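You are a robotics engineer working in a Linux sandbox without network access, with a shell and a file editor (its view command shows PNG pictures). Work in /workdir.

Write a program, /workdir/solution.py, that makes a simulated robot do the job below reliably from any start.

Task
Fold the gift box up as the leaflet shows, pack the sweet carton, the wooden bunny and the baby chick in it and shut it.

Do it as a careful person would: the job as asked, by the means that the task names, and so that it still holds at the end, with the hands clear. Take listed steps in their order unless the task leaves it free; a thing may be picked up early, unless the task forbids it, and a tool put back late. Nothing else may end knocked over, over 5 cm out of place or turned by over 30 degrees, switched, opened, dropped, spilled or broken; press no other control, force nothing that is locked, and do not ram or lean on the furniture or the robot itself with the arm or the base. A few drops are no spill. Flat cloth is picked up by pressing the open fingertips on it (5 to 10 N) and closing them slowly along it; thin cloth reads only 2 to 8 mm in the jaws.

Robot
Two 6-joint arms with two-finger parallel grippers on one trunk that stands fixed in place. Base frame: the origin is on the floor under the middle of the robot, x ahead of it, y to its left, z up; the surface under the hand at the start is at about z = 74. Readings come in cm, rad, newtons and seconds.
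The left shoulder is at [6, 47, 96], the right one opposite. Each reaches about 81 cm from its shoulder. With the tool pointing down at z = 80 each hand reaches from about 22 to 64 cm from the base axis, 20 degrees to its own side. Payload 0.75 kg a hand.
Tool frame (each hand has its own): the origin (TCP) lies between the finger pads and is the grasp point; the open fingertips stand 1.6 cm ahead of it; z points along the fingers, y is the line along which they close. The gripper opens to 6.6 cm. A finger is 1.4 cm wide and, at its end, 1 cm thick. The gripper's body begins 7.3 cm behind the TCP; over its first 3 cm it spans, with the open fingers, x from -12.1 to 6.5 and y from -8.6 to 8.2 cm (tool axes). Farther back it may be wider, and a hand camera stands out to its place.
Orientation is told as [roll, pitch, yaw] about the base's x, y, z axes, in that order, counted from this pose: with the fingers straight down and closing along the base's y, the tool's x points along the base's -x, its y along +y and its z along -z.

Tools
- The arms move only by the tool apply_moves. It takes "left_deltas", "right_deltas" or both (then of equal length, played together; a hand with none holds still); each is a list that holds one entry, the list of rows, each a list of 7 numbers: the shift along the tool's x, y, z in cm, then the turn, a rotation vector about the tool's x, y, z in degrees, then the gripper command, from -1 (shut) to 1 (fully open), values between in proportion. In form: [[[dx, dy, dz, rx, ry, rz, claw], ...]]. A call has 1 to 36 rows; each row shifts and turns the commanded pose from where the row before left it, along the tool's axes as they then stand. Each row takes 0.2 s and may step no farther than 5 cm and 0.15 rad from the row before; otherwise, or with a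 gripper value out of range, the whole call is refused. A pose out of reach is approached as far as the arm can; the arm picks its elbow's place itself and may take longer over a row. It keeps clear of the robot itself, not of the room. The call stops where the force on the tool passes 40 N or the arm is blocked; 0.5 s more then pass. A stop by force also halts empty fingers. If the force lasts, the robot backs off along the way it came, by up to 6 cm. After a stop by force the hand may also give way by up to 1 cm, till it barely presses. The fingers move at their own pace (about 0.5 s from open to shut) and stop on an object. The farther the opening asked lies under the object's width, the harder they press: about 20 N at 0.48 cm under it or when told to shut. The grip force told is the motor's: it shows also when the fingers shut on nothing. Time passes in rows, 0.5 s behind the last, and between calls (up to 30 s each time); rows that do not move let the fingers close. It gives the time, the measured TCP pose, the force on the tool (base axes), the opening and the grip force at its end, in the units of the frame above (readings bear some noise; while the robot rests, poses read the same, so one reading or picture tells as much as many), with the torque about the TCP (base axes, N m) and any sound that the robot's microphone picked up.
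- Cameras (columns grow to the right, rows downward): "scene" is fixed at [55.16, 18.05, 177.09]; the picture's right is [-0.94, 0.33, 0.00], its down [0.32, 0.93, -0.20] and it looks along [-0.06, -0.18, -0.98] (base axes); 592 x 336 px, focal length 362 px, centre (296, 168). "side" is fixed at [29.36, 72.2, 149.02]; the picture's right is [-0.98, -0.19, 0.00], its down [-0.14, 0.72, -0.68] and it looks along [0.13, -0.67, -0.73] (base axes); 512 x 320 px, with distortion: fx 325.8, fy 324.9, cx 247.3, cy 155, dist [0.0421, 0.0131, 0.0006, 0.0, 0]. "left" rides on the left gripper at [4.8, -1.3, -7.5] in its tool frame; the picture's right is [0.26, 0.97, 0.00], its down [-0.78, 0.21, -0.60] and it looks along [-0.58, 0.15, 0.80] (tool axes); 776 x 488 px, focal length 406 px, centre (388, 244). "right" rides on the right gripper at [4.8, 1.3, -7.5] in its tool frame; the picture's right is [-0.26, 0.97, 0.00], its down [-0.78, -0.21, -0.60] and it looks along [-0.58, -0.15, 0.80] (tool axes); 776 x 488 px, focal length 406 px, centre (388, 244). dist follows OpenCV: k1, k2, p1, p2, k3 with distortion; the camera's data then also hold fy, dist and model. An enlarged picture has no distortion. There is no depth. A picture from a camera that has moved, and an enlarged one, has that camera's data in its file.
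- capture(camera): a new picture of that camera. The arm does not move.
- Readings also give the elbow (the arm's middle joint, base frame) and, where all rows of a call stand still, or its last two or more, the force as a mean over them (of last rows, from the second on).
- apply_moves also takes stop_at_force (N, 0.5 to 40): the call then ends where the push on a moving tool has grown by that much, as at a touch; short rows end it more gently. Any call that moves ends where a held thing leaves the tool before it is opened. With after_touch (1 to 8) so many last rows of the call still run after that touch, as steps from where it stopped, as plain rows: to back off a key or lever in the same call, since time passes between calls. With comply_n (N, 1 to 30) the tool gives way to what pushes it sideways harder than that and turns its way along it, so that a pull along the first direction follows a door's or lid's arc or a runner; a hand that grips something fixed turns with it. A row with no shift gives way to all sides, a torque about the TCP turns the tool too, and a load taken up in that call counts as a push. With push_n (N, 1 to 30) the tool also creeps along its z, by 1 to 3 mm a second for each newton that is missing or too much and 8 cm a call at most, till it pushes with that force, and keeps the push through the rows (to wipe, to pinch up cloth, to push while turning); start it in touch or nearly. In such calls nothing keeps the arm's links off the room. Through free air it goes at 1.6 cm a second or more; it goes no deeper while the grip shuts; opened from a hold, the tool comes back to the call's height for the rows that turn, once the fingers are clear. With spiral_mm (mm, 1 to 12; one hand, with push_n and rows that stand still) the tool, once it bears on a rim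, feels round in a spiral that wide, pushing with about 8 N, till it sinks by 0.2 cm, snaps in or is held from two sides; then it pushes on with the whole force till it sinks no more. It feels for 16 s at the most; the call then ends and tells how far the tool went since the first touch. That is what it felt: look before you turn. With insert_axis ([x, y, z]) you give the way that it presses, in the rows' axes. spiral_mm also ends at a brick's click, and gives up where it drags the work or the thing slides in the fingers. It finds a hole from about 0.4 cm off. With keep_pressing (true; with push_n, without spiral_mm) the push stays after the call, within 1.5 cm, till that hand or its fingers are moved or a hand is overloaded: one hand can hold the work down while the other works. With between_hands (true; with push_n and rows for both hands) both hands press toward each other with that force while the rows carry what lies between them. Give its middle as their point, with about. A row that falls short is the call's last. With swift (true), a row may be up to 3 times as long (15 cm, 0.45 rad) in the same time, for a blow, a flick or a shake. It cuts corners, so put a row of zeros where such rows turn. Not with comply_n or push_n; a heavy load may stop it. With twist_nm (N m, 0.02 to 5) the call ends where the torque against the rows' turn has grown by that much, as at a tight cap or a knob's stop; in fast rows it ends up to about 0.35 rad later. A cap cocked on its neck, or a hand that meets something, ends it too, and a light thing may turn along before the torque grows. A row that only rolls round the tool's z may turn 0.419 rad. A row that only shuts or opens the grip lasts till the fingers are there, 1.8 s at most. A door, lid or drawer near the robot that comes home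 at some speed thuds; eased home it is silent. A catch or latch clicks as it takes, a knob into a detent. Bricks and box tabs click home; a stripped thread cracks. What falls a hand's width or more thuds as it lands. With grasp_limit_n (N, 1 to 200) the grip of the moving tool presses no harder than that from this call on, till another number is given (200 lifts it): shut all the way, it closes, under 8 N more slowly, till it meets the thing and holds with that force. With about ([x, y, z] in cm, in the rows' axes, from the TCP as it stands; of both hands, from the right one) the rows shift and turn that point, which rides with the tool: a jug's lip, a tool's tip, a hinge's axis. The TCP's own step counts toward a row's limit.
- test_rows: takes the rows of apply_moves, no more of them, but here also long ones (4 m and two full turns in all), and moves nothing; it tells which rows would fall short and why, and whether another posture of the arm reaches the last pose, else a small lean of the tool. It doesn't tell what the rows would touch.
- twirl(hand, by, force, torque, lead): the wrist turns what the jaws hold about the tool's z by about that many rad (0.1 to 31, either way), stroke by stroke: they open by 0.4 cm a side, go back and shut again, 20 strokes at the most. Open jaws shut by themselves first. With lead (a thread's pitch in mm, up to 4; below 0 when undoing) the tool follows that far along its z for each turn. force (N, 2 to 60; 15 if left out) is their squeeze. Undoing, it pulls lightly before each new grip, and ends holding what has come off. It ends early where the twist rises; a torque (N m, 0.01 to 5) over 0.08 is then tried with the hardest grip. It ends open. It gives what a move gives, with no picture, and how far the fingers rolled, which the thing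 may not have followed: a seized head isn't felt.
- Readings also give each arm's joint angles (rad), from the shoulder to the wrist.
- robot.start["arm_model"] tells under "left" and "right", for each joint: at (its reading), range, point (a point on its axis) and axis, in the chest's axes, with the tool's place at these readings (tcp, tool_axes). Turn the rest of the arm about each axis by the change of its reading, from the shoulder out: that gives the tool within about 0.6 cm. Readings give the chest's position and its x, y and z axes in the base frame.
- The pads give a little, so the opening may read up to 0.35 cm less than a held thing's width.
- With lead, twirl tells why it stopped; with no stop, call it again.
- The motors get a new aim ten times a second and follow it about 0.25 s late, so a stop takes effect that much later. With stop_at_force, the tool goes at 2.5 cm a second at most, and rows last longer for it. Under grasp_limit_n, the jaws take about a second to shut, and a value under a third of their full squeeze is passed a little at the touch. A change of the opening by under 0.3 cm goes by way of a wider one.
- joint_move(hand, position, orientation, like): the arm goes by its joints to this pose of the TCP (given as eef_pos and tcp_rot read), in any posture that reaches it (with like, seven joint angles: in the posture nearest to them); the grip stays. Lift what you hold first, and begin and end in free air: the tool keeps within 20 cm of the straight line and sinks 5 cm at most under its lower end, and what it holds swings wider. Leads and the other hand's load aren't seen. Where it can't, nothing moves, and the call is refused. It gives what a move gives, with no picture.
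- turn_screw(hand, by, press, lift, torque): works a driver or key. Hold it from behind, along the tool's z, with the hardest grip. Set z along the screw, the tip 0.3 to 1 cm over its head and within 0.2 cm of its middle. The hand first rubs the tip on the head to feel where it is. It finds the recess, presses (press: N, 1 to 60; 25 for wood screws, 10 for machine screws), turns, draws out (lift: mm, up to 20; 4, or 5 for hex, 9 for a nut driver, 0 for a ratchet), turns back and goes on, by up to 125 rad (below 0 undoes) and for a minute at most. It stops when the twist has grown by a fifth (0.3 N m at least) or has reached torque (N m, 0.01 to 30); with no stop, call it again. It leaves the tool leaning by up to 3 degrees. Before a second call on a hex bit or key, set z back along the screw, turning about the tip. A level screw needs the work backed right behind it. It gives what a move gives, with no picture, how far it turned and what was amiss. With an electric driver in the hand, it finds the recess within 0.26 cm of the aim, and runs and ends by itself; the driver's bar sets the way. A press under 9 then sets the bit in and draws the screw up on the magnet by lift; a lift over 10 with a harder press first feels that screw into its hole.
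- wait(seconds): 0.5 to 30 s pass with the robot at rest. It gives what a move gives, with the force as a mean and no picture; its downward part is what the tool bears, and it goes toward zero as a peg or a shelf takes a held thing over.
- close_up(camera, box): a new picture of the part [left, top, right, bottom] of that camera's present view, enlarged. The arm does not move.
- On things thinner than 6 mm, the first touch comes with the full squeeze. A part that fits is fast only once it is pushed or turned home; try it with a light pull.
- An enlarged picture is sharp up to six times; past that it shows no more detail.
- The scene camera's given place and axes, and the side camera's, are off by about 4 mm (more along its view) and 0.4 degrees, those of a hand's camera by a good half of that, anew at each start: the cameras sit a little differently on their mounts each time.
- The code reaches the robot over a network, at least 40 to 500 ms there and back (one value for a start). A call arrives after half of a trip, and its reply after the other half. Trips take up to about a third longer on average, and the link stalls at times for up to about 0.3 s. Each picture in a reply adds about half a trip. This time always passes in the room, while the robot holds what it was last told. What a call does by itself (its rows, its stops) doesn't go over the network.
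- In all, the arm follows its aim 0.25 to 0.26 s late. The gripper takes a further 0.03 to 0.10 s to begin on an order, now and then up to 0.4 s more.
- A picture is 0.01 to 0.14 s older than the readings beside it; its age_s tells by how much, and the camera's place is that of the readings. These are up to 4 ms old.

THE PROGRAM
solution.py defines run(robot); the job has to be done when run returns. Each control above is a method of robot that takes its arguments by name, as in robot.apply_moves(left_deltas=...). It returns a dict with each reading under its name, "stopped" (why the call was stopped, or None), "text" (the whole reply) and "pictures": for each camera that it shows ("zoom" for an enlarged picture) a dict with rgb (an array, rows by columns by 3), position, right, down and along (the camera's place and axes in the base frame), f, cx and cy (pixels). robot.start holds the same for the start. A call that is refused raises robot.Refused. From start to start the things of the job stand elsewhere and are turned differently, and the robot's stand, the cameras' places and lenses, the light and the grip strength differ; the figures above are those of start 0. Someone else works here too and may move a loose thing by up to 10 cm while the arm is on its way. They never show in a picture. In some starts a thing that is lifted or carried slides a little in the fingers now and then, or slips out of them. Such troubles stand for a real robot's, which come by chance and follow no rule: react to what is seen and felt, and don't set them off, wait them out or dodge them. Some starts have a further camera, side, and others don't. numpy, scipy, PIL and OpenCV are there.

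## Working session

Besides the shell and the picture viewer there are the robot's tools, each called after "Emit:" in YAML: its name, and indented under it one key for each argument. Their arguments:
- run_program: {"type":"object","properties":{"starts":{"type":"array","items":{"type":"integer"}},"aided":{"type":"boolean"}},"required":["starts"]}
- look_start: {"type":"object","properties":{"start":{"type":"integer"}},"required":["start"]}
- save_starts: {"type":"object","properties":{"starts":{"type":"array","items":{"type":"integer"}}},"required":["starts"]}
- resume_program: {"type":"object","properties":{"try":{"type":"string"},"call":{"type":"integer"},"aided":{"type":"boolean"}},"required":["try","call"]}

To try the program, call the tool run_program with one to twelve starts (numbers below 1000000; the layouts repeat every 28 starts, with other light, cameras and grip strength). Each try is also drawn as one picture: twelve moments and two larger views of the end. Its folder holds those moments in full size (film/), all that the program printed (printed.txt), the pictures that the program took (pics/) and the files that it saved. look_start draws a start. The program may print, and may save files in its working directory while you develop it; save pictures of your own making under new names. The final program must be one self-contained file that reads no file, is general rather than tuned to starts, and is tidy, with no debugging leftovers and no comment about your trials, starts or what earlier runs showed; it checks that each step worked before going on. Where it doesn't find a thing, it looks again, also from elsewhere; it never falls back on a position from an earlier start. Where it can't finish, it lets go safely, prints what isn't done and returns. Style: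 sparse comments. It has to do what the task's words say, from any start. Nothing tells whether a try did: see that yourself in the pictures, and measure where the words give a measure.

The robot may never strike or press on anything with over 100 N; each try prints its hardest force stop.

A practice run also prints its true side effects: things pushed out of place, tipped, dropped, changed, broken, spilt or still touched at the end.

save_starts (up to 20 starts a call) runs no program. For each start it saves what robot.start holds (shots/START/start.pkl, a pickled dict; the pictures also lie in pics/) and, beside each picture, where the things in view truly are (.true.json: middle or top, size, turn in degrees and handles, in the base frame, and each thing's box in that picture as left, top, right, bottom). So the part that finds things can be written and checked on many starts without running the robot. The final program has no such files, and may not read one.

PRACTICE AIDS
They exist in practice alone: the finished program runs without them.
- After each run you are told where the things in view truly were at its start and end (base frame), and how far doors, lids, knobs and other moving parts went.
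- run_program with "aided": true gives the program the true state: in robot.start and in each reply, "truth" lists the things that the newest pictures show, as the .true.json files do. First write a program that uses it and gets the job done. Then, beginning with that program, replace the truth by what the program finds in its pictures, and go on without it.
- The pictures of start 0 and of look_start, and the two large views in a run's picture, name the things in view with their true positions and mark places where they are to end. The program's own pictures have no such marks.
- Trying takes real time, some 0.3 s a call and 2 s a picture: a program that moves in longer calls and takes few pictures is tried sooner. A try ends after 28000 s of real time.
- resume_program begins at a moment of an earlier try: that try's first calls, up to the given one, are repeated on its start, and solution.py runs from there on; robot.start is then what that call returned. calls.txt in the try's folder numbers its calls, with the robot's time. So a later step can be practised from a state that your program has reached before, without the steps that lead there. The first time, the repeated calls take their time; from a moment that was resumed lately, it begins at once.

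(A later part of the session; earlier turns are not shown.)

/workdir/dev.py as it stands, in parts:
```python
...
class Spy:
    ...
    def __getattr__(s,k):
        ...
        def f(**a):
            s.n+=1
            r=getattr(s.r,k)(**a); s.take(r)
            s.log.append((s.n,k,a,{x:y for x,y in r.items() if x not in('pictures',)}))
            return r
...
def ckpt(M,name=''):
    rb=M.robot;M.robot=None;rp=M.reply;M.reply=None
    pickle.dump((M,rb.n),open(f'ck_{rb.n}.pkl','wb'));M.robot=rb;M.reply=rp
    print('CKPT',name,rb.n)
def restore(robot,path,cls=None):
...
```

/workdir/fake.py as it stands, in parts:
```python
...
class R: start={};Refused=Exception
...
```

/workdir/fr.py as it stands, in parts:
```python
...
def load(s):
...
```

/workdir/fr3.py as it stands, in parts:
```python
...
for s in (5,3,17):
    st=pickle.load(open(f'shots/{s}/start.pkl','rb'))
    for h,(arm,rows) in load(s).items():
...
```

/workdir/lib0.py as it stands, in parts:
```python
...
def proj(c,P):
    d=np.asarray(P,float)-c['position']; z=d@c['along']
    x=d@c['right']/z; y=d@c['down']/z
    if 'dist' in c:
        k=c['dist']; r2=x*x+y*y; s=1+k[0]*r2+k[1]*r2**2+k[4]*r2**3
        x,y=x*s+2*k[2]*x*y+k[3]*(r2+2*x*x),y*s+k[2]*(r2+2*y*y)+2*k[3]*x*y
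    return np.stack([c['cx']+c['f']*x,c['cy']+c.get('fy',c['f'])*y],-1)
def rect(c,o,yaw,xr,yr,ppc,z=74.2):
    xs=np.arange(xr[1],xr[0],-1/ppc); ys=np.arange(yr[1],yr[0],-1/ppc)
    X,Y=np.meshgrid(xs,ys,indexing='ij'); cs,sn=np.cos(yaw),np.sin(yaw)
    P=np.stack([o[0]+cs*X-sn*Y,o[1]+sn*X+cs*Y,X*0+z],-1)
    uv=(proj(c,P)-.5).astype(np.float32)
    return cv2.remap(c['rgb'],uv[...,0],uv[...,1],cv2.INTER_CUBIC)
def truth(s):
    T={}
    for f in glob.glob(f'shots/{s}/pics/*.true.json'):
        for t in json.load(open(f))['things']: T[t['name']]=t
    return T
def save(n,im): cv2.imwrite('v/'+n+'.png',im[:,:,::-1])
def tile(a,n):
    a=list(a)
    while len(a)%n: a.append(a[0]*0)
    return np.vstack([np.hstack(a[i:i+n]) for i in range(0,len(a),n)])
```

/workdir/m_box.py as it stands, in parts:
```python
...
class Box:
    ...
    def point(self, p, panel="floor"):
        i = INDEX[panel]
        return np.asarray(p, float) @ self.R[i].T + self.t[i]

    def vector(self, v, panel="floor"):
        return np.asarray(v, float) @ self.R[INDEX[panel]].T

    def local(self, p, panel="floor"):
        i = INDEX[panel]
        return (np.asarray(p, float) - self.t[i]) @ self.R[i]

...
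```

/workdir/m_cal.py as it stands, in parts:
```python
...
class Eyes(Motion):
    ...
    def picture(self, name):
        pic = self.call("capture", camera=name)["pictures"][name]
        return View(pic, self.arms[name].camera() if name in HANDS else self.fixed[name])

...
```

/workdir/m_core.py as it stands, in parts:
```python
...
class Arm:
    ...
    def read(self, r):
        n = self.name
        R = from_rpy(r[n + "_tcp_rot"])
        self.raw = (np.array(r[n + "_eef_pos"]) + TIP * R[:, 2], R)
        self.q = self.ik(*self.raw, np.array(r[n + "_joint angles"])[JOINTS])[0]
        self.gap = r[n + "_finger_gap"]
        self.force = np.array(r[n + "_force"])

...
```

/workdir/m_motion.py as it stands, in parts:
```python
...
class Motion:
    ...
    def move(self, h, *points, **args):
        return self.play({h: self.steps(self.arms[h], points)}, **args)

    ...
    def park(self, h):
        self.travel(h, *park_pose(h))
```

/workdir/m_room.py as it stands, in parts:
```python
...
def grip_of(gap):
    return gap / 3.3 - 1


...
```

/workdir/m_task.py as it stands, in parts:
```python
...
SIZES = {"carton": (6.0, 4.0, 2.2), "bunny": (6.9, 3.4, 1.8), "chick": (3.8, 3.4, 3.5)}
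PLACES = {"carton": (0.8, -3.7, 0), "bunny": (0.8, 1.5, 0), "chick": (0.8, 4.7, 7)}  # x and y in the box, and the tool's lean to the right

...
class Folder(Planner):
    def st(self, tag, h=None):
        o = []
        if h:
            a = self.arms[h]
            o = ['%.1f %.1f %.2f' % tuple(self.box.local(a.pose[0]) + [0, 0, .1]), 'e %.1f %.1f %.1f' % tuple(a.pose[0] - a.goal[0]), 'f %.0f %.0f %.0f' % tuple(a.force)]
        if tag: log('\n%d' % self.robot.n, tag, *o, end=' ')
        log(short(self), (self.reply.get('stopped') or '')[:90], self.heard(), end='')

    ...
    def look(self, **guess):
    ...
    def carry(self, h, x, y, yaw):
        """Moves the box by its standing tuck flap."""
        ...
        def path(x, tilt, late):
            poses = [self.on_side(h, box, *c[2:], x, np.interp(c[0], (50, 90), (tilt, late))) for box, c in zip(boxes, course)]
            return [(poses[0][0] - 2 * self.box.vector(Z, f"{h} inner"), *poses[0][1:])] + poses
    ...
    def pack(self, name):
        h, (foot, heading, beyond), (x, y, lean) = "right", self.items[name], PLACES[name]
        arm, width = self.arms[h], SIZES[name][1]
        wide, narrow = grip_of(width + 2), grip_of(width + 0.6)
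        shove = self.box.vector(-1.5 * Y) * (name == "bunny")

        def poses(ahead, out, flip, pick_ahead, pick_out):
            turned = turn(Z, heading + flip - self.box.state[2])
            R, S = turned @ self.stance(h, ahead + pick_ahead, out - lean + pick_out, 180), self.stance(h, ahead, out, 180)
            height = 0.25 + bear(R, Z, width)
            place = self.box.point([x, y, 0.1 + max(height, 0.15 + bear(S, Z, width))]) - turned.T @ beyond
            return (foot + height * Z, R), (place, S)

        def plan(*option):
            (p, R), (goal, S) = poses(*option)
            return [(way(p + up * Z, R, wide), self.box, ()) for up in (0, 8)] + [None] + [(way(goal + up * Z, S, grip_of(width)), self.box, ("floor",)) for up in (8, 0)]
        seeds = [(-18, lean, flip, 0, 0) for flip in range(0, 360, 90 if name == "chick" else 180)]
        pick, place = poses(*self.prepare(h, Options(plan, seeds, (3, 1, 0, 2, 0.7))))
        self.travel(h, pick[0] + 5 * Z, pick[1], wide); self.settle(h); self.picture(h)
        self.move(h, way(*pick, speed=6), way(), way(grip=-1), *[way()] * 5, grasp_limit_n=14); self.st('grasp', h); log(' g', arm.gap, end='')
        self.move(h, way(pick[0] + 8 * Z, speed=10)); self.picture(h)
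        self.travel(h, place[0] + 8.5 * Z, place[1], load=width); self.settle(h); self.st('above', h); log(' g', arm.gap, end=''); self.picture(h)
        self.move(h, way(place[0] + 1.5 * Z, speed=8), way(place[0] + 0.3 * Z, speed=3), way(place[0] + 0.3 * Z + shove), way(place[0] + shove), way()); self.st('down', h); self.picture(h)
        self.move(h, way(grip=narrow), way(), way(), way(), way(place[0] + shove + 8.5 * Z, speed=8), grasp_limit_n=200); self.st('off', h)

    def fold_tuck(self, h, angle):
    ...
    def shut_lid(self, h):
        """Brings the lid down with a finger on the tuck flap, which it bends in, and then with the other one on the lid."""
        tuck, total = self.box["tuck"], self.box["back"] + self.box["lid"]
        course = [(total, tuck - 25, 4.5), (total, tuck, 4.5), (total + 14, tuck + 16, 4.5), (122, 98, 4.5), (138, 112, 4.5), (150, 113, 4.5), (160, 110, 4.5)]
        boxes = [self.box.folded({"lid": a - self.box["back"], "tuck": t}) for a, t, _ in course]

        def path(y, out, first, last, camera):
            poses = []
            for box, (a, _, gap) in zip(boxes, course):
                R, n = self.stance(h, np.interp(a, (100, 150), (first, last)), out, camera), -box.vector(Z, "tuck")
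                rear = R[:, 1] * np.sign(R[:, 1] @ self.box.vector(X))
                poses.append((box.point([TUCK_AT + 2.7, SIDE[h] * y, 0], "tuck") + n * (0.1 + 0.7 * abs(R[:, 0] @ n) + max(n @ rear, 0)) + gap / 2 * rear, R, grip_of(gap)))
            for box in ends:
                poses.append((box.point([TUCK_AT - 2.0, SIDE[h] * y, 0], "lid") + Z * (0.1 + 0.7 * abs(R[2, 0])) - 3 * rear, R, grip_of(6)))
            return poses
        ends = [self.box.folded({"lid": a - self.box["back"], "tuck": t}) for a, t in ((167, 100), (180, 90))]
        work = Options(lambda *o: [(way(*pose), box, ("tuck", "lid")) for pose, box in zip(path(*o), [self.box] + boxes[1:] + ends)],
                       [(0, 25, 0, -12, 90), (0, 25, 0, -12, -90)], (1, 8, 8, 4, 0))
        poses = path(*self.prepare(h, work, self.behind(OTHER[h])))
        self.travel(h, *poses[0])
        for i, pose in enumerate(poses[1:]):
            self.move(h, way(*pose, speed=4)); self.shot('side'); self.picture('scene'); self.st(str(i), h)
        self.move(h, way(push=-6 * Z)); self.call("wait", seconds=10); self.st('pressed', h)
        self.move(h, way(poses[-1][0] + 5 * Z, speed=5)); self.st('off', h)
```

View /workdir/v/a.png

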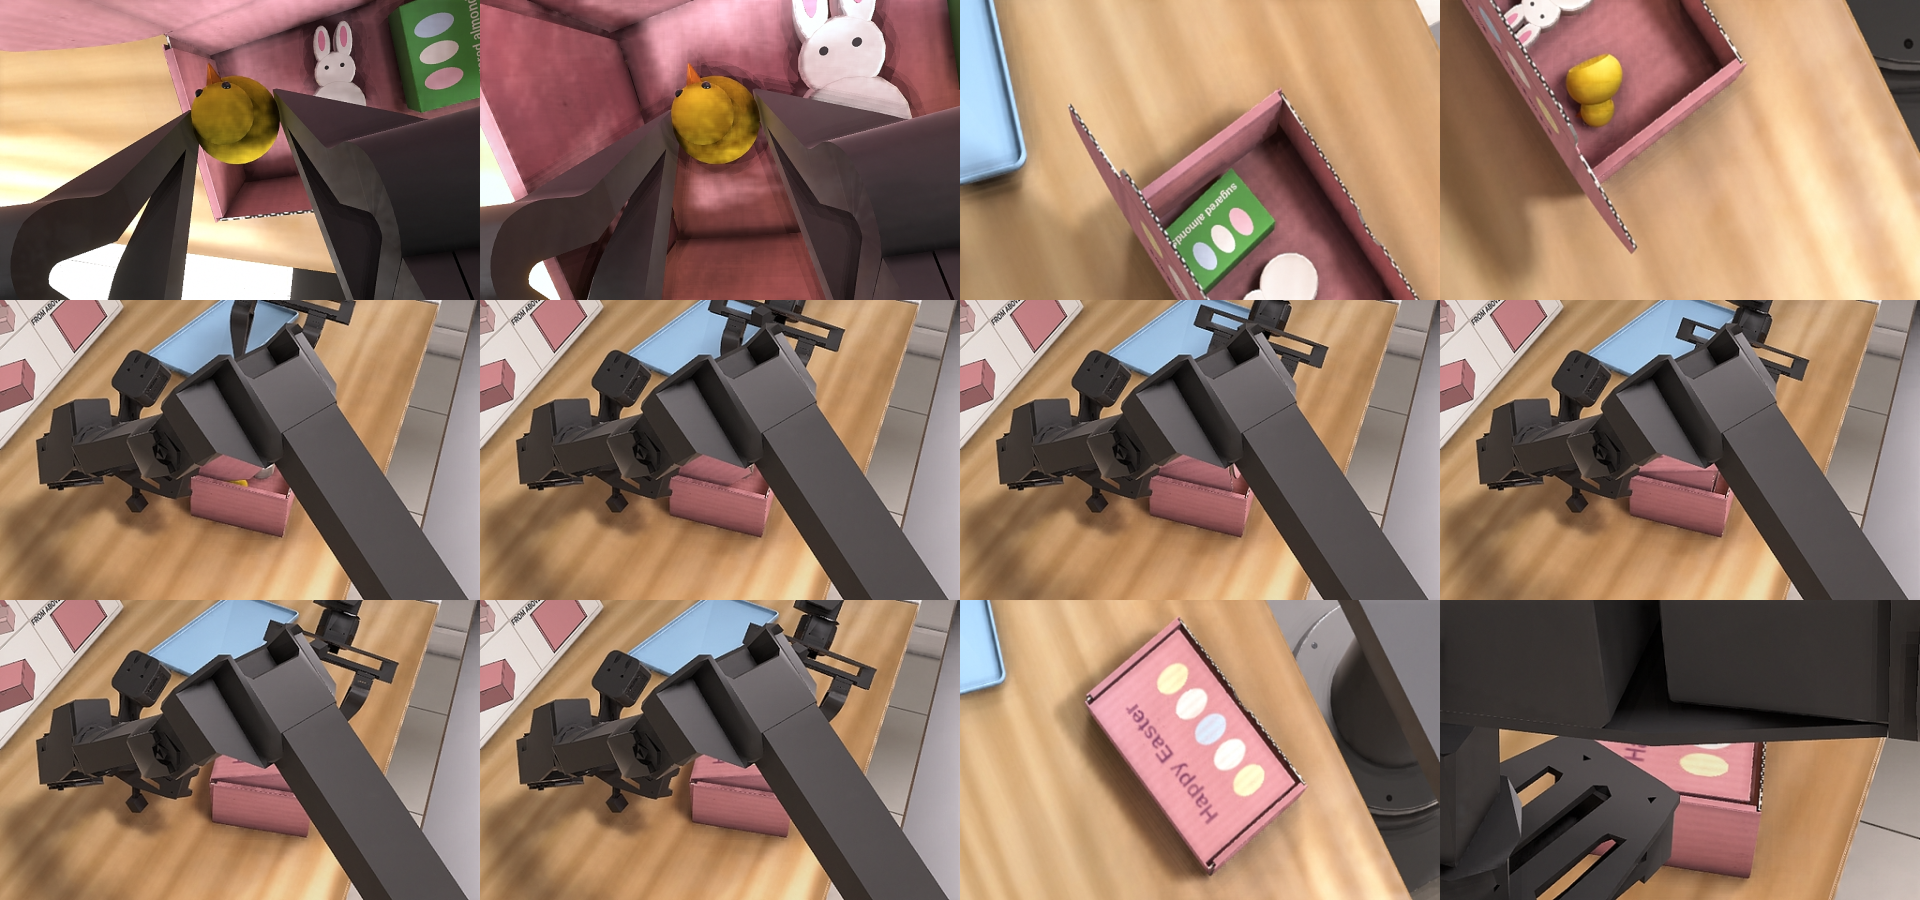

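```bash
cd /workdir && python - <<'E'
import pickle,glob,cv2,numpy as np
L=pickle.load(open('runs/060_start5/calls.pkl','rb'))
for n,k,a,r in L:
    if n in(347,348,350,352,353,367,369,370,371,372,383,385,386,387,388):
        T={t['name']:t for t in r.get('truth') or []}
        print(n,k,r.get('right_finger_gap'),*[f"{m[-5:]} {T[m]['centre']} {T[m]['yaw']}" for m in('gift box','sweet carton','wooden bunny') if m in T], r.get('right_force'))
E
```

```text
347 apply_moves 3.96 t box [38.1, 3.4, 74.1] -80.0 arton [39.8, 0.2, 83.9] 9.0 bunny [52.9, -24.4, 75.3] -102.0 [-2.7, -5.1, 0.0]
348 apply_moves 3.96 t box [38.1, 3.4, 74.1] -80.0 arton [39.7, 0.2, 83.9] 9.0 bunny [52.9, -24.4, 75.3] -102.0 [-2.5, -3.8, -0.4]
350 apply_moves 3.96 t box [38.1, 3.4, 74.1] -80.0 arton [39.7, 0.1, 75.3] 9.0 bunny [52.9, -24.4, 75.3] -102.0 [-2.0, -4.4, 5.4]
352 apply_moves 4.63 t box [38.0, 3.3, 74.1] -79.0 arton [39.7, 0.0, 75.3] 11.0 bunny [52.9, -24.4, 75.3] -102.0 [0.1, -0.2, -1.7]
353 capture None t box [38.0, 3.3, 74.1] -79.0 arton [39.7, 0.0, 75.3] 11.0 bunny [52.9, -24.4, 75.3] -102.0 None
367 apply_moves 3.31 t box [38.0, 3.3, 74.1] -79.0 arton [39.7, 0.0, 75.3] 11.0 bunny [38.6, 5.3, 83.7] -78.0 [4.5, 6.8, -2.6]
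369 apply_moves 3.3 t box [38.0, 3.3, 74.1] -79.0 arton [40.1, -0.7, 75.3] 16.0 bunny [38.9, 3.8, 75.1] -78.0 [-0.3, 1.0, 1.0]
370 capture None t box [38.0, 3.3, 74.1] -79.0 arton [40.1, -0.7, 75.3] 16.0 bunny [38.9, 3.8, 75.1] -78.0 None
371 apply_moves 4.01 t box [38.1, 2.6, 74.1] -79.0 arton [40.4, -2.3, 75.3] 16.0 bunny [39.1, 3.4, 75.1] -84.0 [0.1, 1.3, -1.7]
372 capture None t box [38.1, 2.6, 74.1] -79.0 arton [40.4, -2.3, 75.3] 16.0 bunny [39.1, 3.4, 75.1] -84.0 None
383 apply_moves 3.27 t box [38.1, 2.6, 74.1] -79.0 arton [40.4, -2.3, 75.3] 16.0 bunny [39.1, 3.4, 75.1] -84.0 [-1.6, -3.0, 1.0]
385 apply_moves 3.27 t box [38.0, 2.8, 74.1] -79.0 arton [40.4, -2.2, 75.3] 15.0 bunny [39.1, 3.2, 75.1] -79.0 [-3.8, -6.1, 3.0]
386 capture None t box [38.0, 2.8, 74.1] -79.0 arton [40.4, -2.2, 75.3] 15.0 bunny [39.1, 3.2, 75.1] -79.0 None
387 apply_moves 3.95 t box [37.9, 3.3, 74.1] -81.0 arton [40.3, -2.0, 75.3] 15.0 bunny [39.3, 2.9, 75.1] -76.0 [-0.4, 0.9, -2.6]
388 capture None t box [37.9, 3.3, 74.1] -81.0 arton [40.3, -2.0, 75.3] 15.0 bunny [39.3, 2.9, 75.1] -76.0 None
```

```bash
cd /workdir && python - <<'E'
s=open('m_task.py').read()
s=s.replace('''"bunny": (0.8, 1.5, 0), "chick": (0.8, 4.7, 7)}  # x and y in the box, and the tool's lean to the right''','''"bunny": (0.8, 1.4, 0), "chick": (0.8, 4.2, 0)}  # x and y in the box, and the tool's lean to the right''')
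s=s.replace("shove = self.box.vector(-1.5 * Y)","shove = self.box.vector(-1.7 * Y)")
s=s.replace('''        self.move(h, way(grip=narrow), way(), way(), way(), way(place[0] + shove + 8.5 * Z, speed=8), grasp_limit_n=200); self.st('off', h)
''','''        def tell(tag): T=self.robot.truth; self.picture('scene'); log('\\n   ', tag, arm.gap, *[(T[n]['centre'], T[n]['yaw'], T[n]['tilt']) for n in ('gift box', 'sweet carton', 'wooden bunny', 'baby chick')], end='')
        tell('held')
        self.move(h, way(grip=narrow), way()); tell('open')
        self.move(h, way(place[0] + shove + 2.5 * Z, speed=3)); tell('up')
        self.move(h, way(place[0] + shove + 8.5 * Z, speed=8), grasp_limit_n=200); self.st('off', h); tell('off')
''')
s=s.replace('''box.point([TUCK_AT - 2.0, SIDE[h] * y, 0], "lid") + Z * (0.1 + 0.7 * abs(R[2, 0])) - 3 * rear, R, grip_of(6)))''','''box.point([TUCK_AT - 4.2, SIDE[h] * y, 0], "lid") + Z * (0.1 + 0.7 * abs(R[2, 0])) - 3.2 * rear, R, grip_of(6.4)))''')
s=s.replace("((167, 100), (180, 90))","((167, 100), (180, 90))").replace("(150, 113, 4.5), (160, 110, 4.5)]","(148, 113, 4.5), (157, 111, 4.5)]")
open('m_task.py','w').write(s)
E
cat > solution.py <<'E'
import sys; sys.path.insert(0,'/workdir')
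from m_task import *
@wrap
def run(robot,H):
    M=H['M']=restore(robot,'058_start5/ck_323.pkl',Folder)
    M.look();M.st('start')
    M.carry('left',38,3,10);M.park('left');M.look();M.st('look')
    for n in SIZES:
        M.pack(n);M.look();M.st('look')
    M.park('right');M.look();log({k:(M.box.local(v[0]+v[2]),v[1]) for k,v in M.items.items()});ckpt(M)
E
python fake.py | tail -3 | cut -c1-200
```

```text
CKPT end 333
time [32.400000000000006]
```

Emit:
resume_program:
  try: "058_start5"
  call: 323
  aided: true

```text
start 5: the program ran to its end; ended at 712 s after 89 calls; force stops 0; side effects: none; picture: runs/061_start5/film.png
truly, at the start (base frame, cm): gift box middle [34.9, 8.1, 74.1], turned -87.0 degrees; sweet carton middle [54.2, -16.2, 75.5], turned -12.0 degrees; gift box inside top [35.3, 8.1, 74.2], turned -87.0 degrees; wooden bunny middle [52.9, -24.3, 75.3], turned -102.0 degrees; baby chick middle [50.8, -32.0, 76.1], turned -12.0 degrees; gift box right inner wall middle [35.8, -10.4, 74.1], turned to 0.0 degrees (shut 90.0, open 0.0); gift box right wall top middle [35.6, -7.2, 74.1], turned to 0.0 degrees (shut 90.0, open 0.0); gift box right outer wall middle [35.5, -4.0, 74.1], turned to -0.0 degrees (shut 90.0, open 0.0); gift tray middle [52.5, -24.0, 74.5], turned -12.0 degrees; gift box right back ear middle [43.6, -2.7, 74.1], turned to 0.0 degrees (shut 90.0, open 0.0); gift box right front ear middle [27.2, -3.5, 74.1], turned to -0.0 degrees (shut 90.0, open 0.0); gift box front wall middle [26.6, 7.7, 74.1], turned to 0.0 degrees (shut 90.0, open 0.0); gift box right lid wing middle [52.1, -1.6, 74.1], turned to 0.0 degrees (shut 90.0, open 0.0); gift box left front ear middle [26.2, 18.9, 74.1],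 turned to -0.0 degrees (shut 90.0, open 0.0); gift box left outer wall middle [34.3, 20.2, 74.1], turned to -0.0 degrees (shut 90.0, open 0.0); gift box back wall middle [43.2, 8.5, 74.1], turned to -0.0 degrees (shut 90.0, open 0.0)
truly, at the end (base frame, cm): gift box middle [38.0, 3.6, 74.1], turned -81.0 degrees; sweet carton middle [40.3, -1.7, 75.3], turned 21.0 degrees; gift box inside top [38.4, 3.7, 74.2], turned -81.0 degrees; wooden bunny middle [39.5, 2.2, 75.1], turned -62.0 degrees; baby chick middle [38.3, 7.8, 75.9], turned 10.0 degrees; blue t-shirt middle [36.0, -68.8, 76.3]; gift box left lid wing middle [42.3, 14.9, 85.4], turned to 0.0 degrees (shut 90.0, open 0.0); checked napkin middle [56.5, -65.1, 75.5]; gift box left wall top middle [36.6, 12.4, 80.1], turned to 89.4 degrees (shut 90.0, open 0.0); gift tray middle [52.5, -24.0, 74.5], turned -12.0 degrees; gift box left outer wall middle [36.6, 12.6, 77.1], turned to 89.6 degrees (shut 90.0, open 0.0); gift box left inner wall middle [36.6, 12.2, 77.2], turned to 90.6 degrees (shut 90.0, open 0.0)
truly, parts that move: gift box right inner wall turns from 90 (shut) to 0 (open) degrees: 0 at the start, 0 to 91.1 on the way, 91.1 at the end; gift box right wall top turns from 90 (shut) to 0 (open) degrees: 0 at the start, 0 to 88.2 on the way, 88.2 at the end; gift box right outer wall turns from 90 (shut) to 0 (open) degrees: -0 at the start, -0 to 89.5 on the way, 89.5 at the end; gift box right back ear turns from 90 (shut) to 0 (open) degrees: 0 at the start, 0 to 89.5 on the way, 89.5 at the end; gift box right front ear turns from 90 (shut) to 0 (open) degrees: -0 at the start, -0 to -0 on the way, -0 at the end; gift box front wall turns from 90 (shut) to 0 (open) degrees: 0 at the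 start, 0 to 90.2 on the way, 90.2 at the end; gift box right lid wing turns from 90 (shut) to 0 (open) degrees: 0 at the start, 0 to 0.1 on the way, 0.1 at the end; gift box left front ear turns from 90 (shut) to 0 (open) degrees: -0 at the start, -0 to 89.5 on the way, 89.5 at the end
CKPT  412
CKPT end 412
```

```bash
cd /workdir && ./lg 200
```

```text
/workdir/runs/061_start5

328 start LBE89 LO90 LT90 LI91 box(42.0 8.9 74.1 -8 t0)     chose left [55.  5.] room 2.7 score 0.0

330 pinched 6.4 4.8 17.57 e 0.0 -0.2 0.0 f -4 2 2 Fr90 Ba84 Li4 RT88 RI91  
331 carried 1.1 0.3 20.45 e -0.2 -0.0 -0.1 f 4 -1 -2 box(38.0 3.4 76.9 9 t1)  
332 off -0.4 5.8 21.45 e -0.0 0.0 -0.1 f 4 -2 -2 box(38.1 3.3 74.1 10 t0)  
338 look      chose right [-18.   -1.6   0.   -0.2   0. ] room 0.5 score -0.5

344 grasp 12.4 -22.1 0.84 e -0.1 -0.1 -0.1 f -2 -1 3 RBE90 RO90   g 3.94
348 above 0.9 -3.8 9.29 e 0.1 -0.1 0.0 f -3 -4 0    g 3.94
350 down 0.8 -3.7 0.84 e -0.0 -0.0 0.1 f -3 -4 5   
    held 3.94 ([38.1, 3.3, 74.1], -80.0, 0) ([39.6, 0.0, 75.3], 9.0, 0) ([52.9, -24.3, 75.3], -102.0, 0) ([50.8, -32.0, 76.1], -12.0, 0)
    open 4.61 ([38.1, 3.2, 74.1], -80.0, 0) ([39.6, -0.1, 75.3], 9.0, 0) ([52.9, -24.3, 75.3], -102.0, 0) ([50.8, -32.0, 76.1], -12.0, 0)
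    up 4.67 ([38.1, 3.2, 74.1], -80.0, 0) ([39.6, -0.1, 75.3], 9.0, 0) ([52.9, -24.3, 75.3], -102.0, 0) ([50.8, -32.0, 76.1], -12.0, 0)
357 off 0.9 -3.6 9.33 e 0.1 0.1 0.1 f -0 0 -2 LFE90  
    off 4.67 ([38.1, 3.2, 74.1], -80.0, 0) ([39.6, -0.1, 75.3], 9.0, 0) ([52.9, -24.3, 75.3], -102.0, 0) ([50.8, -32.0, 76.1], -12.0, 0)
363 look      chose right [-14.3   2.3   0.   -0.7   0.4] room 0.5 score -1.0

366 grasp 8.6 -29.4 0.75 e -0.1 -0.2 -0.2 f -0 0 4    g 3.33
369 above -0.2 1.4 9.30 e 0.1 0.0 0.0 f -3 -6 0    g 3.33
371 down -0.2 -0.3 0.88 e 0.1 0.0 0.1 f -2 -0 2   
    held 3.34 ([38.1, 3.2, 74.1], -80.0, 0) ([40.2, -1.1, 75.3], 17.0, 0) ([39.2, 3.3, 75.2], -80.0, 1) ([50.8, -32.0, 76.1], -12.0, 0)
    open 4.04 ([38.2, 3.2, 74.1], -80.0, 0) ([40.6, -2.2, 75.3], 24.0, 0) ([39.2, 3.3, 75.1], -80.0, 0) ([50.8, -32.0, 76.1], -12.0, 0)
    up 4.04 ([38.2, 3.2, 74.1], -80.0, 0) ([40.6, -2.2, 75.3], 24.0, 0) ([39.2, 3.3, 75.1], -80.0, 0) ([50.8, -32.0, 76.1], -12.0, 0)
378 off -0.0 -0.4 9.43 e 0.3 -0.1 0.2 f 0 -0 -2   
    off 4.04 ([38.2, 3.2, 74.1], -80.0, 0) ([40.6, -2.2, 75.3], 24.0, 0) ([39.2, 3.3, 75.1], -80.0, 0) ([50.8, -32.0, 76.1], -12.0, 0)
384 look      chose right [-23.3   4.5 270.   -0.2   0.1] room 0.2 score -2.2

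387 grasp 6.0 -37.0 0.87 e -0.3 -0.2 -0.3 f -0 0 1    g 3.25
391 above 0.8 4.1 9.48 e 0.0 -0.0 0.0 f -3 -6 1    g 3.25
393 down 0.8 4.3 1.04 e -0.0 0.1 0.1 f -1 -4 3   
    held 3.25 ([38.2, 3.2, 74.1], -80.0, 0) ([40.6, -2.2, 75.3], 24.0, 0) ([39.2, 3.3, 75.1], -80.0, 0) ([38.4, 7.6, 75.9], 11.0, 0)
    open 4.02 ([38.0, 3.7, 74.1], -81.0, 0) ([40.3, -1.7, 75.3], 21.0, 0) ([39.5, 2.2, 75.1], -62.0, 0) ([38.4, 7.9, 75.9], 10.0, 0)
    up 4.02 ([38.0, 3.6, 74.1], -81.0, 0) ([40.3, -1.7, 75.3], 21.0, 0) ([39.5, 2.2, 75.1], -62.0, 0) ([38.3, 7.8, 75.9], 10.0, 0)
400 off 1.0 4.3 9.59 e 0.2 0.1 0.1 f 0 0 -2 box(38.0 3.6 74.1 9 t0)  
    off 4.02 ([38.0, 3.6, 74.1], -81.0, 0) ([40.3, -1.7, 75.3], 21.0, 0) ([39.5, 2.2, 75.1], -62.0, 0) ([38.3, 7.8, 75.9], 10.0, 0)
406 look   {'carton': (array([ 1.44, -5.59,  0.1 ]), 21.0), 'bunny': (array([ 1.26, -1.62,  0.1 ]), 28.0), 'chick': (array([0.95, 4.1 , 0.1 ]), 100.0)}
15:03:44
```

```bash
cd /workdir && python - <<'E'
s=open('m_task.py').read()
s=s.replace('''        self.move(h, way(grip=narrow), way()); tell('open')
''','''        self.move(h, way(), way(), grasp_limit_n=2); tell('eased')
        for gap in (0.02, 0.38):
            self.move(h, way(grip=grip_of(width + gap)), way(), grasp_limit_n=200); tell('open')
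''')
s=s.replace('''{"carton": (0.8, -3.7, 0), "bunny": (0.8, 1.4, 0), "chick": (0.8, 4.2, 0)}''','''{"carton": (0.8, -4.3, 0), "bunny": (0.8, 0.9, 0), "chick": (0.8, 4.7, 0)}''').replace("-1.7 * Y","-0.7 * Y")
open('m_task.py','w').write(s)
E
sed -i 's/T\[n\]\[.centre.\], T\[n\]\[.yaw.\], T\[n\]\[.tilt.\]/*T[n]["centre"][:2], T[n]["yaw"]/' m_task.py
```

```text
(no output)
```

Emit:
resume_program:
  try: "058_start5"
  call: 323
  aided: true

```text
start 5: the program ran to its end; ended at 724 s after 106 calls; force stops 0; side effects: none; picture: runs/062_start5/film.png
truly, at the start (base frame, cm): gift box middle [34.9, 8.1, 74.1], turned -87.0 degrees; sweet carton middle [54.2, -16.2, 75.5], turned -12.0 degrees; gift box inside top [35.3, 8.1, 74.2], turned -87.0 degrees; wooden bunny middle [52.9, -24.3, 75.3], turned -102.0 degrees; baby chick middle [50.8, -32.0, 76.1], turned -12.0 degrees; gift box right inner wall middle [35.8, -10.4, 74.1], turned to 0.0 degrees (shut 90.0, open 0.0); gift box right wall top middle [35.6, -7.2, 74.1], turned to 0.0 degrees (shut 90.0, open 0.0); gift box right outer wall middle [35.5, -4.0, 74.1], turned to -0.0 degrees (shut 90.0, open 0.0); gift tray middle [52.5, -24.0, 74.5], turned -12.0 degrees; gift box right back ear middle [43.6, -2.7, 74.1], turned to 0.0 degrees (shut 90.0, open 0.0); gift box right front ear middle [27.2, -3.5, 74.1], turned to -0.0 degrees (shut 90.0, open 0.0); gift box front wall middle [26.6, 7.7, 74.1], turned to 0.0 degrees (shut 90.0, open 0.0); gift box right lid wing middle [52.1, -1.6, 74.1], turned to 0.0 degrees (shut 90.0, open 0.0); gift box left front ear middle [26.2, 18.9, 74.1], turned to -0.0 degrees (shut 90.0, open 0.0); gift box left outer wall middle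 [34.3, 20.2, 74.1], turned to -0.0 degrees (shut 90.0, open 0.0); gift box back wall middle [43.2, 8.5, 74.1], turned to -0.0 degrees (shut 90.0, open 0.0)
truly, at the end (base frame, cm): gift box middle [38.3, 3.4, 74.1], turned -78.0 degrees; sweet carton middle [39.9, -1.2, 75.3], turned 19.0 degrees; gift box inside top [38.7, 3.5, 74.2], turned -78.0 degrees; wooden bunny middle [38.9, 3.9, 75.1], turned -80.0 degrees; baby chick middle [38.1, 9.5, 75.9], turned 103.0 degrees; blue t-shirt middle [36.0, -68.8, 76.3]; gift box left lid wing middle [42.0, 14.9, 85.4], turned to 0.0 degrees (shut 90.0, open 0.0); checked napkin middle [56.5, -65.1, 75.5]; gift tray middle [52.5, -24.2, 74.5], turned -12.0 degrees; gift box left wall top middle [36.5, 12.1, 80.1], turned to 92.0 degrees (shut 90.0, open 0.0); gift box left outer wall middle [36.4, 12.3, 77.1], turned to 89.6 degrees (shut 90.0, open 0.0); gift box left inner wall middle [36.5, 11.8, 77.1], turned to 88.2 degrees (shut 90.0, open 0.0)
truly, parts that move: gift box right inner wall turns from 90 (shut) to 0 (open) degrees: 0 at the start, 0 to 92 on the way, 92 at the end; gift box right wall top turns from 90 (shut) to 0 (open) degrees: 0 at the start, 0 to 88.2 on the way, 87.3 at the end; gift box right outer wall turns from 90 (shut) to 0 (open) degrees: -0 at the start, -0 to 89.6 on the way, 89.6 at the end; gift box right back ear turns from 90 (shut) to 0 (open) degrees: 0 at the start, 0 to 89.5 on the way, 89.5 at the end; gift box right front ear turns from 90 (shut) to 0 (open) degrees: -0 at the start, -0 to -0 on the way, -0 at the end; gift box front wall turns from 90 (shut) to 0 (open) degrees: 0 at the start, 0 to 90.2 on the way, 90.1 at the end; gift box right lid wing turns from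 90 (shut) to 0 (open) degrees: 0 at the start, 0 to 0.1 on the way, 0.1 at the end; gift box left front ear turns from 90 (shut) to 0 (open) degrees: -0 at the start, -0 to 89.5 on the way, 89.5 at the end
CKPT  429
CKPT end 429
```

```bash
cd /workdir && ./lg 200 | tail -42
```

```text
330 pinched 6.3 4.8 17.50 e -0.0 -0.2 -0.0 f -4 2 1 Fr90 Ba84 Li4 RT88 RI91  
331 carried 1.1 0.3 20.42 e -0.2 0.0 -0.1 f 4 -1 -2 box(38.0 3.4 77.0 9 t1)  
332 off -0.3 5.9 21.37 e 0.0 0.1 -0.2 f 4 -2 -2 box(38.1 3.3 74.1 10 t0)  
338 look      chose right [-17.8  -2.8   0.    0.3   0. ] room 0.0 score -1.6

343 grasp 12.4 -22.1 0.75 e -0.1 -0.1 -0.3 f -1 -1 2 RBE90 RO90   g 3.96
347 above 0.9 -4.3 9.27 e 0.1 0.0 -0.0 f 2 2 -0    g 3.96
349 down 0.8 -4.3 0.75 e -0.0 0.0 -0.1 f -1 -1 2   
    held 3.96 (38.1, 3.3, -80.0) (39.7, -0.5, 9.0) (52.9, -24.4, -102.0) (50.8, -32.2, -12.0)
    eased 4.0 (38.1, 3.3, -80.0) (39.8, -0.5, 9.0) (52.9, -24.4, -102.0) (50.8, -32.2, -12.0)
    open 4.05 (38.0, 2.9, -78.0) (39.7, -0.5, 9.0) (52.9, -24.4, -102.0) (50.8, -32.2, -12.0)
    open 4.35 (38.0, 2.9, -78.0) (39.7, -0.5, 9.0) (52.9, -24.4, -102.0) (50.8, -32.2, -12.0)
    up 4.36 (38.0, 2.9, -78.0) (39.7, -0.6, 10.0) (52.9, -24.4, -102.0) (50.8, -32.2, -12.0)
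360 off 0.9 -4.3 9.59 e 0.1 0.0 0.3 f 0 0 -2 LFE90 box(38.0 2.9 74.1 12 t0)  
    off 4.36 (38.0, 2.9, -78.0) (39.7, -0.6, 10.0) (52.9, -24.4, -102.0) (50.8, -32.2, -12.0)
366 look      chose right [-13.6   1.6   0.   -0.4   0.3] room 0.7 score -0.6

370 grasp 7.8 -29.4 0.83 e -0.1 -0.1 -0.1 f -0 -0 4    g 3.36
376 above -0.2 0.9 9.38 e 0.2 0.0 0.2 f -2 -5 -1    g 3.35
378 down -0.3 0.3 0.89 e -0.0 0.1 0.2 f -0 1 4   
    held 3.35 (38.0, 2.9, -78.0) (39.8, -1.0, 14.0) (38.8, 3.5, -80.0) (50.8, -32.2, -12.0)
    eased 3.35 (38.0, 2.9, -78.0) (39.9, -1.0, 14.0) (38.8, 3.5, -80.0) (50.8, -32.2, -12.0)
    open 3.48 (38.0, 2.9, -78.0) (40.4, -2.2, 22.0) (38.9, 3.4, -79.0) (50.8, -32.2, -12.0)
    open 3.75 (38.0, 2.9, -78.0) (40.4, -2.3, 22.0) (39.0, 3.3, -79.0) (50.8, -32.2, -12.0)
    up 3.75 (38.0, 2.9, -78.0) (40.4, -2.3, 22.0) (39.0, 3.3, -79.0) (50.8, -32.2, -12.0)
389 off -0.0 0.1 9.30 e 0.3 -0.0 0.1 f 0 0 -3   
    off 3.75 (38.0, 2.9, -78.0) (40.4, -2.3, 22.0) (39.0, 3.3, -79.0) (50.8, -32.2, -12.0)
395 look      chose right [-26.6   4.8 180.    0.   -0.1] room 0.0 score -2.9

399 grasp 5.1 -37.0 0.94 e -0.1 -0.0 -0.2 f 2 1 4    g 3.24
404 above 0.9 4.7 9.46 e 0.1 -0.0 -0.0 f -3 -6 -0    g 3.24
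406 down 1.2 6.1 3.39 e 0.1 1.5 2.4 f -3 -2 14 box(38.1 3.2 75.7 11 t10)  
    held 3.24 (38.1, 3.2, -79.0) (40.4, -1.7, 21.0) (39.0, 3.8, -79.0) (38.0, 9.3, 103.0)
    eased 3.31 (38.2, 3.2, -79.0) (40.4, -1.7, 21.0) (39.1, 3.8, -79.0) (38.0, 9.3, 103.0)
    open 3.51 (38.3, 3.5, -78.0) (39.9, -0.9, 18.0) (38.9, 4.2, -80.0) (38.1, 9.8, 103.0)
    open 3.77 (38.3, 3.6, -78.0) (39.9, -0.8, 18.0) (38.9, 4.2, -80.0) (38.1, 9.9, 103.0)
    up 3.78 (38.3, 3.4, -78.0) (39.9, -1.2, 19.0) (38.9, 3.9, -80.0) (38.1, 9.5, 103.0)
417 off 1.2 4.5 9.70 e 0.4 -0.1 0.2 f -0 0 -2 LT92 LI88 box(38.3 3.4 74.1 12 t0)  
    off 3.78 (38.3, 3.4, -78.0) (39.9, -1.2, 19.0) (38.9, 3.9, -80.0) (38.1, 9.5, 103.0)
423 look   {'carton': (array([ 0.61, -4.83,  0.1 ]), 19.0), 'bunny': (array([0.69, 0.36, 0.1 ]), 10.0), 'chick': (array([1.07, 6.01, 0.1 ]), 193.0)}
15:09:52
```

```bash
cd /workdir
python - <<'E'
from lib0 import *
import pickle
ims=[]
for s in range(28):
    S=pickle.load(open(f'shots/{s}/start.pkl','rb'));c={k:(np.array(v) if isinstance(v,list) else v) for k,v in S['pictures']['scene'].items()}
    im=rect(c,(0,0),0,(10,85),(-62,62),2.2,74).copy()
    for x in(17,60): cv2.line(im,(0,int((85-x)*2.2)),(280,int((85-x)*2.2)),(0,255,255),1)
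    cv2.putText(im,'%d %.0f %.0f %.0f'%(s,*c['position']),(2,12),0,.4,(255,255,0),1);ims.append(im)
save('a',tile(ims,7))
E
```

```text
(no output)
```

View /workdir/v/a.png

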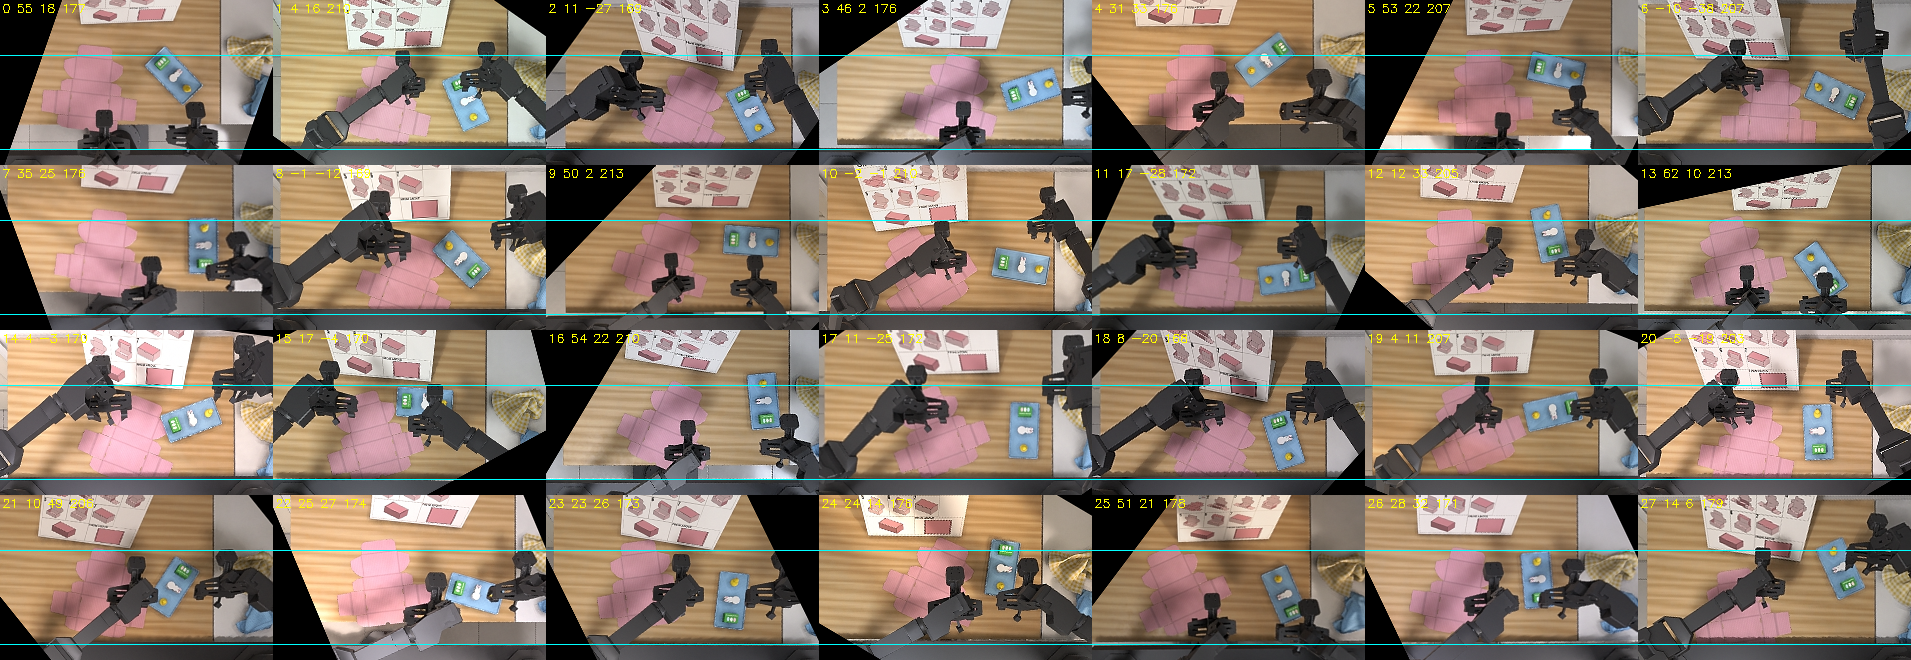

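```bash
cd /workdir && cat runs/007_start5/solution.py | head -30; grep -h -o '[^"]*left the tool[^"]*' runs/0[45]*/log.txt | head -3 | cut -c1-250; python - <<'E'
from lib0 import *
import pickle,glob
R={}
for s in range(28):
    S=pickle.load(open(f'shots/{s}/start.pkl','rb'));T=truth(s)
    for cam,c in S['pictures'].items():
        c={k:(np.array(v) if isinstance(v,list) else v) for k,v in c.items()}
        if cam in('left','right'): continue
        im=c['rgb'].astype(float)
        def col(P):
            u=proj(c,P).astype(int)
            if (u<1).any() or u[0]>=im.shape[1]-1 or u[1]>=im.shape[0]-1: return None
            return im[u[1],u[0]]
        ca,bu,ch=(T[n] for n in('sweet carton','wooden bunny','baby chick'))
        a=np.radians(ca['yaw']);ex=np.array([np.cos(a),np.sin(a),0]);ey=np.array([-np.sin(a),np.cos(a),0])
        B=np.array(bu['centre']);b=T['gift box']
        for n,P in(('carton',ca['centre']+2.45*ex+[0,0,1.1]),('bunny',B-1.7*ex+[0,0,.9]),('chick',np.array(ch['centre'])),('tray',B+4*ey+3.5*ex-[0,0,.9]),('pink',np.array(b['centre'])),('wood',np.array([b['centre'][0]+13,b['centre'][1]+21,74]))):
            v=col(P)
            if v is not None and v.max()>75: R.setdefault(n,[]).append([np.log((v[0]+6)/(v[1]+6)),np.log((v[2]+6)/(v[1]+6)),v.max()])
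for n,v in R.items(): print(n,len(v),'\n',np.percentile(v,[0,8,20,50,80,92,100],axis=0).T.round(2))
E
```

```text
import sys; sys.path.insert(0,'/workdir')
from m_cal import *
from dev import *
def run(robot):
    t=time.time()
    M=Eyes(Spy(robot));L,R=M.arms['left'],M.arms['right']
    M.move(**{h:[M.park_pose(h)] for h in HANDS})
    M.box,sc=find_blank(M.picture('scene'));print(M.box.state[:3],sc)
    print([M.sight(n) for n in M.fixed])
    M.calibrate()
    ckpt(M);print(time.time()-t)
235 (90, 172) 0.6 -8.2 2.49 e 0.0 0.0 0.0 f -3 -3 2 RI90 stopped in row 2 (right hand): the held thing left the tool; the commanded pose is now the   
carton 46 
 [[-8.300e-01 -6.400e-01 -5.600e-01 -4.400e-01 -3.600e-01 -2.100e-01
  -1.200e-01]
 [-9.200e-01 -7.000e-01 -6.400e-01 -4.700e-01 -1.800e-01 -6.000e-02
   1.300e-01]
 [ 7.900e+01  1.018e+02  1.210e+02  1.475e+02  1.720e+02  2.160e+02
   2.550e+02]]
bunny 53 
 [[-8.0000e-02 -3.0000e-02 -1.0000e-02  2.0000e-02  4.0000e-02  6.0000e-02
   9.0000e-02]
 [-8.0000e-02 -6.0000e-02 -4.0000e-02 -0.0000e+00  2.0000e-02  4.0000e-02
   7.0000e-02]
 [ 1.6700e+02  1.8332e+02  1.9940e+02  2.1300e+02  2.3660e+02  2.4936e+02
   2.5500e+02]]
chick 53 
 [[ 1.0000e-02  5.0000e-02  9.0000e-02  1.3000e-01  1.8000e-01  1.9000e-01
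   2.5000e-01]
 [-3.0800e+00 -1.6300e+00 -1.3800e+00 -1.1400e+00 -9.9000e-01 -7.3000e-01
   0.0000e+00]
 [ 8.3000e+01  1.3448e+02  1.5200e+02  1.8500e+02  2.2380e+02  2.3868e+02
   2.5500e+02]]
tray 53 
 [[-4.1000e-01 -3.0000e-01 -2.5000e-01 -2.2000e-01 -1.9000e-01 -1.8000e-01
  -1.6000e-01]
 [-3.8000e-01  1.0000e-01  1.1000e-01  1.5000e-01  1.8000e-01  2.0000e-01
   2.5000e-01]
 [ 1.1400e+02  1.4496e+02  1.5880e+02  1.7900e+02  2.0420e+02  2.2588e+02
   2.4400e+02]]
pink 55 
 [[1.9000e-01 2.5000e-01 2.8000e-01 3.1000e-01 3.6000e-01 3.8000e-01
  4.0000e-01]
 [1.0000e-02 1.0000e-02 3.0000e-02 7.0000e-02 1.0000e-01 1.2000e-01
  1.6000e-01]
 [1.4400e+02 1.7860e+02 1.8900e+02 2.0400e+02 2.2360e+02 2.3468e+02
  2.5300e+02]]
wood 50 
 [[ 8.0000e-02  1.4000e-01  1.8000e-01  2.1000e-01  2.4000e-01  2.6000e-01
   2.7000e-01]
 [-4.5000e-01 -4.1000e-01 -3.6000e-01 -3.3000e-01 -2.7000e-01 -2.3000e-01
  -1.3000e-01]
 [ 7.7000e+01  1.3312e+02  1.4680e+02  1.8300e+02  2.0140e+02  2.1064e+02
   2.5500e+02]]
```

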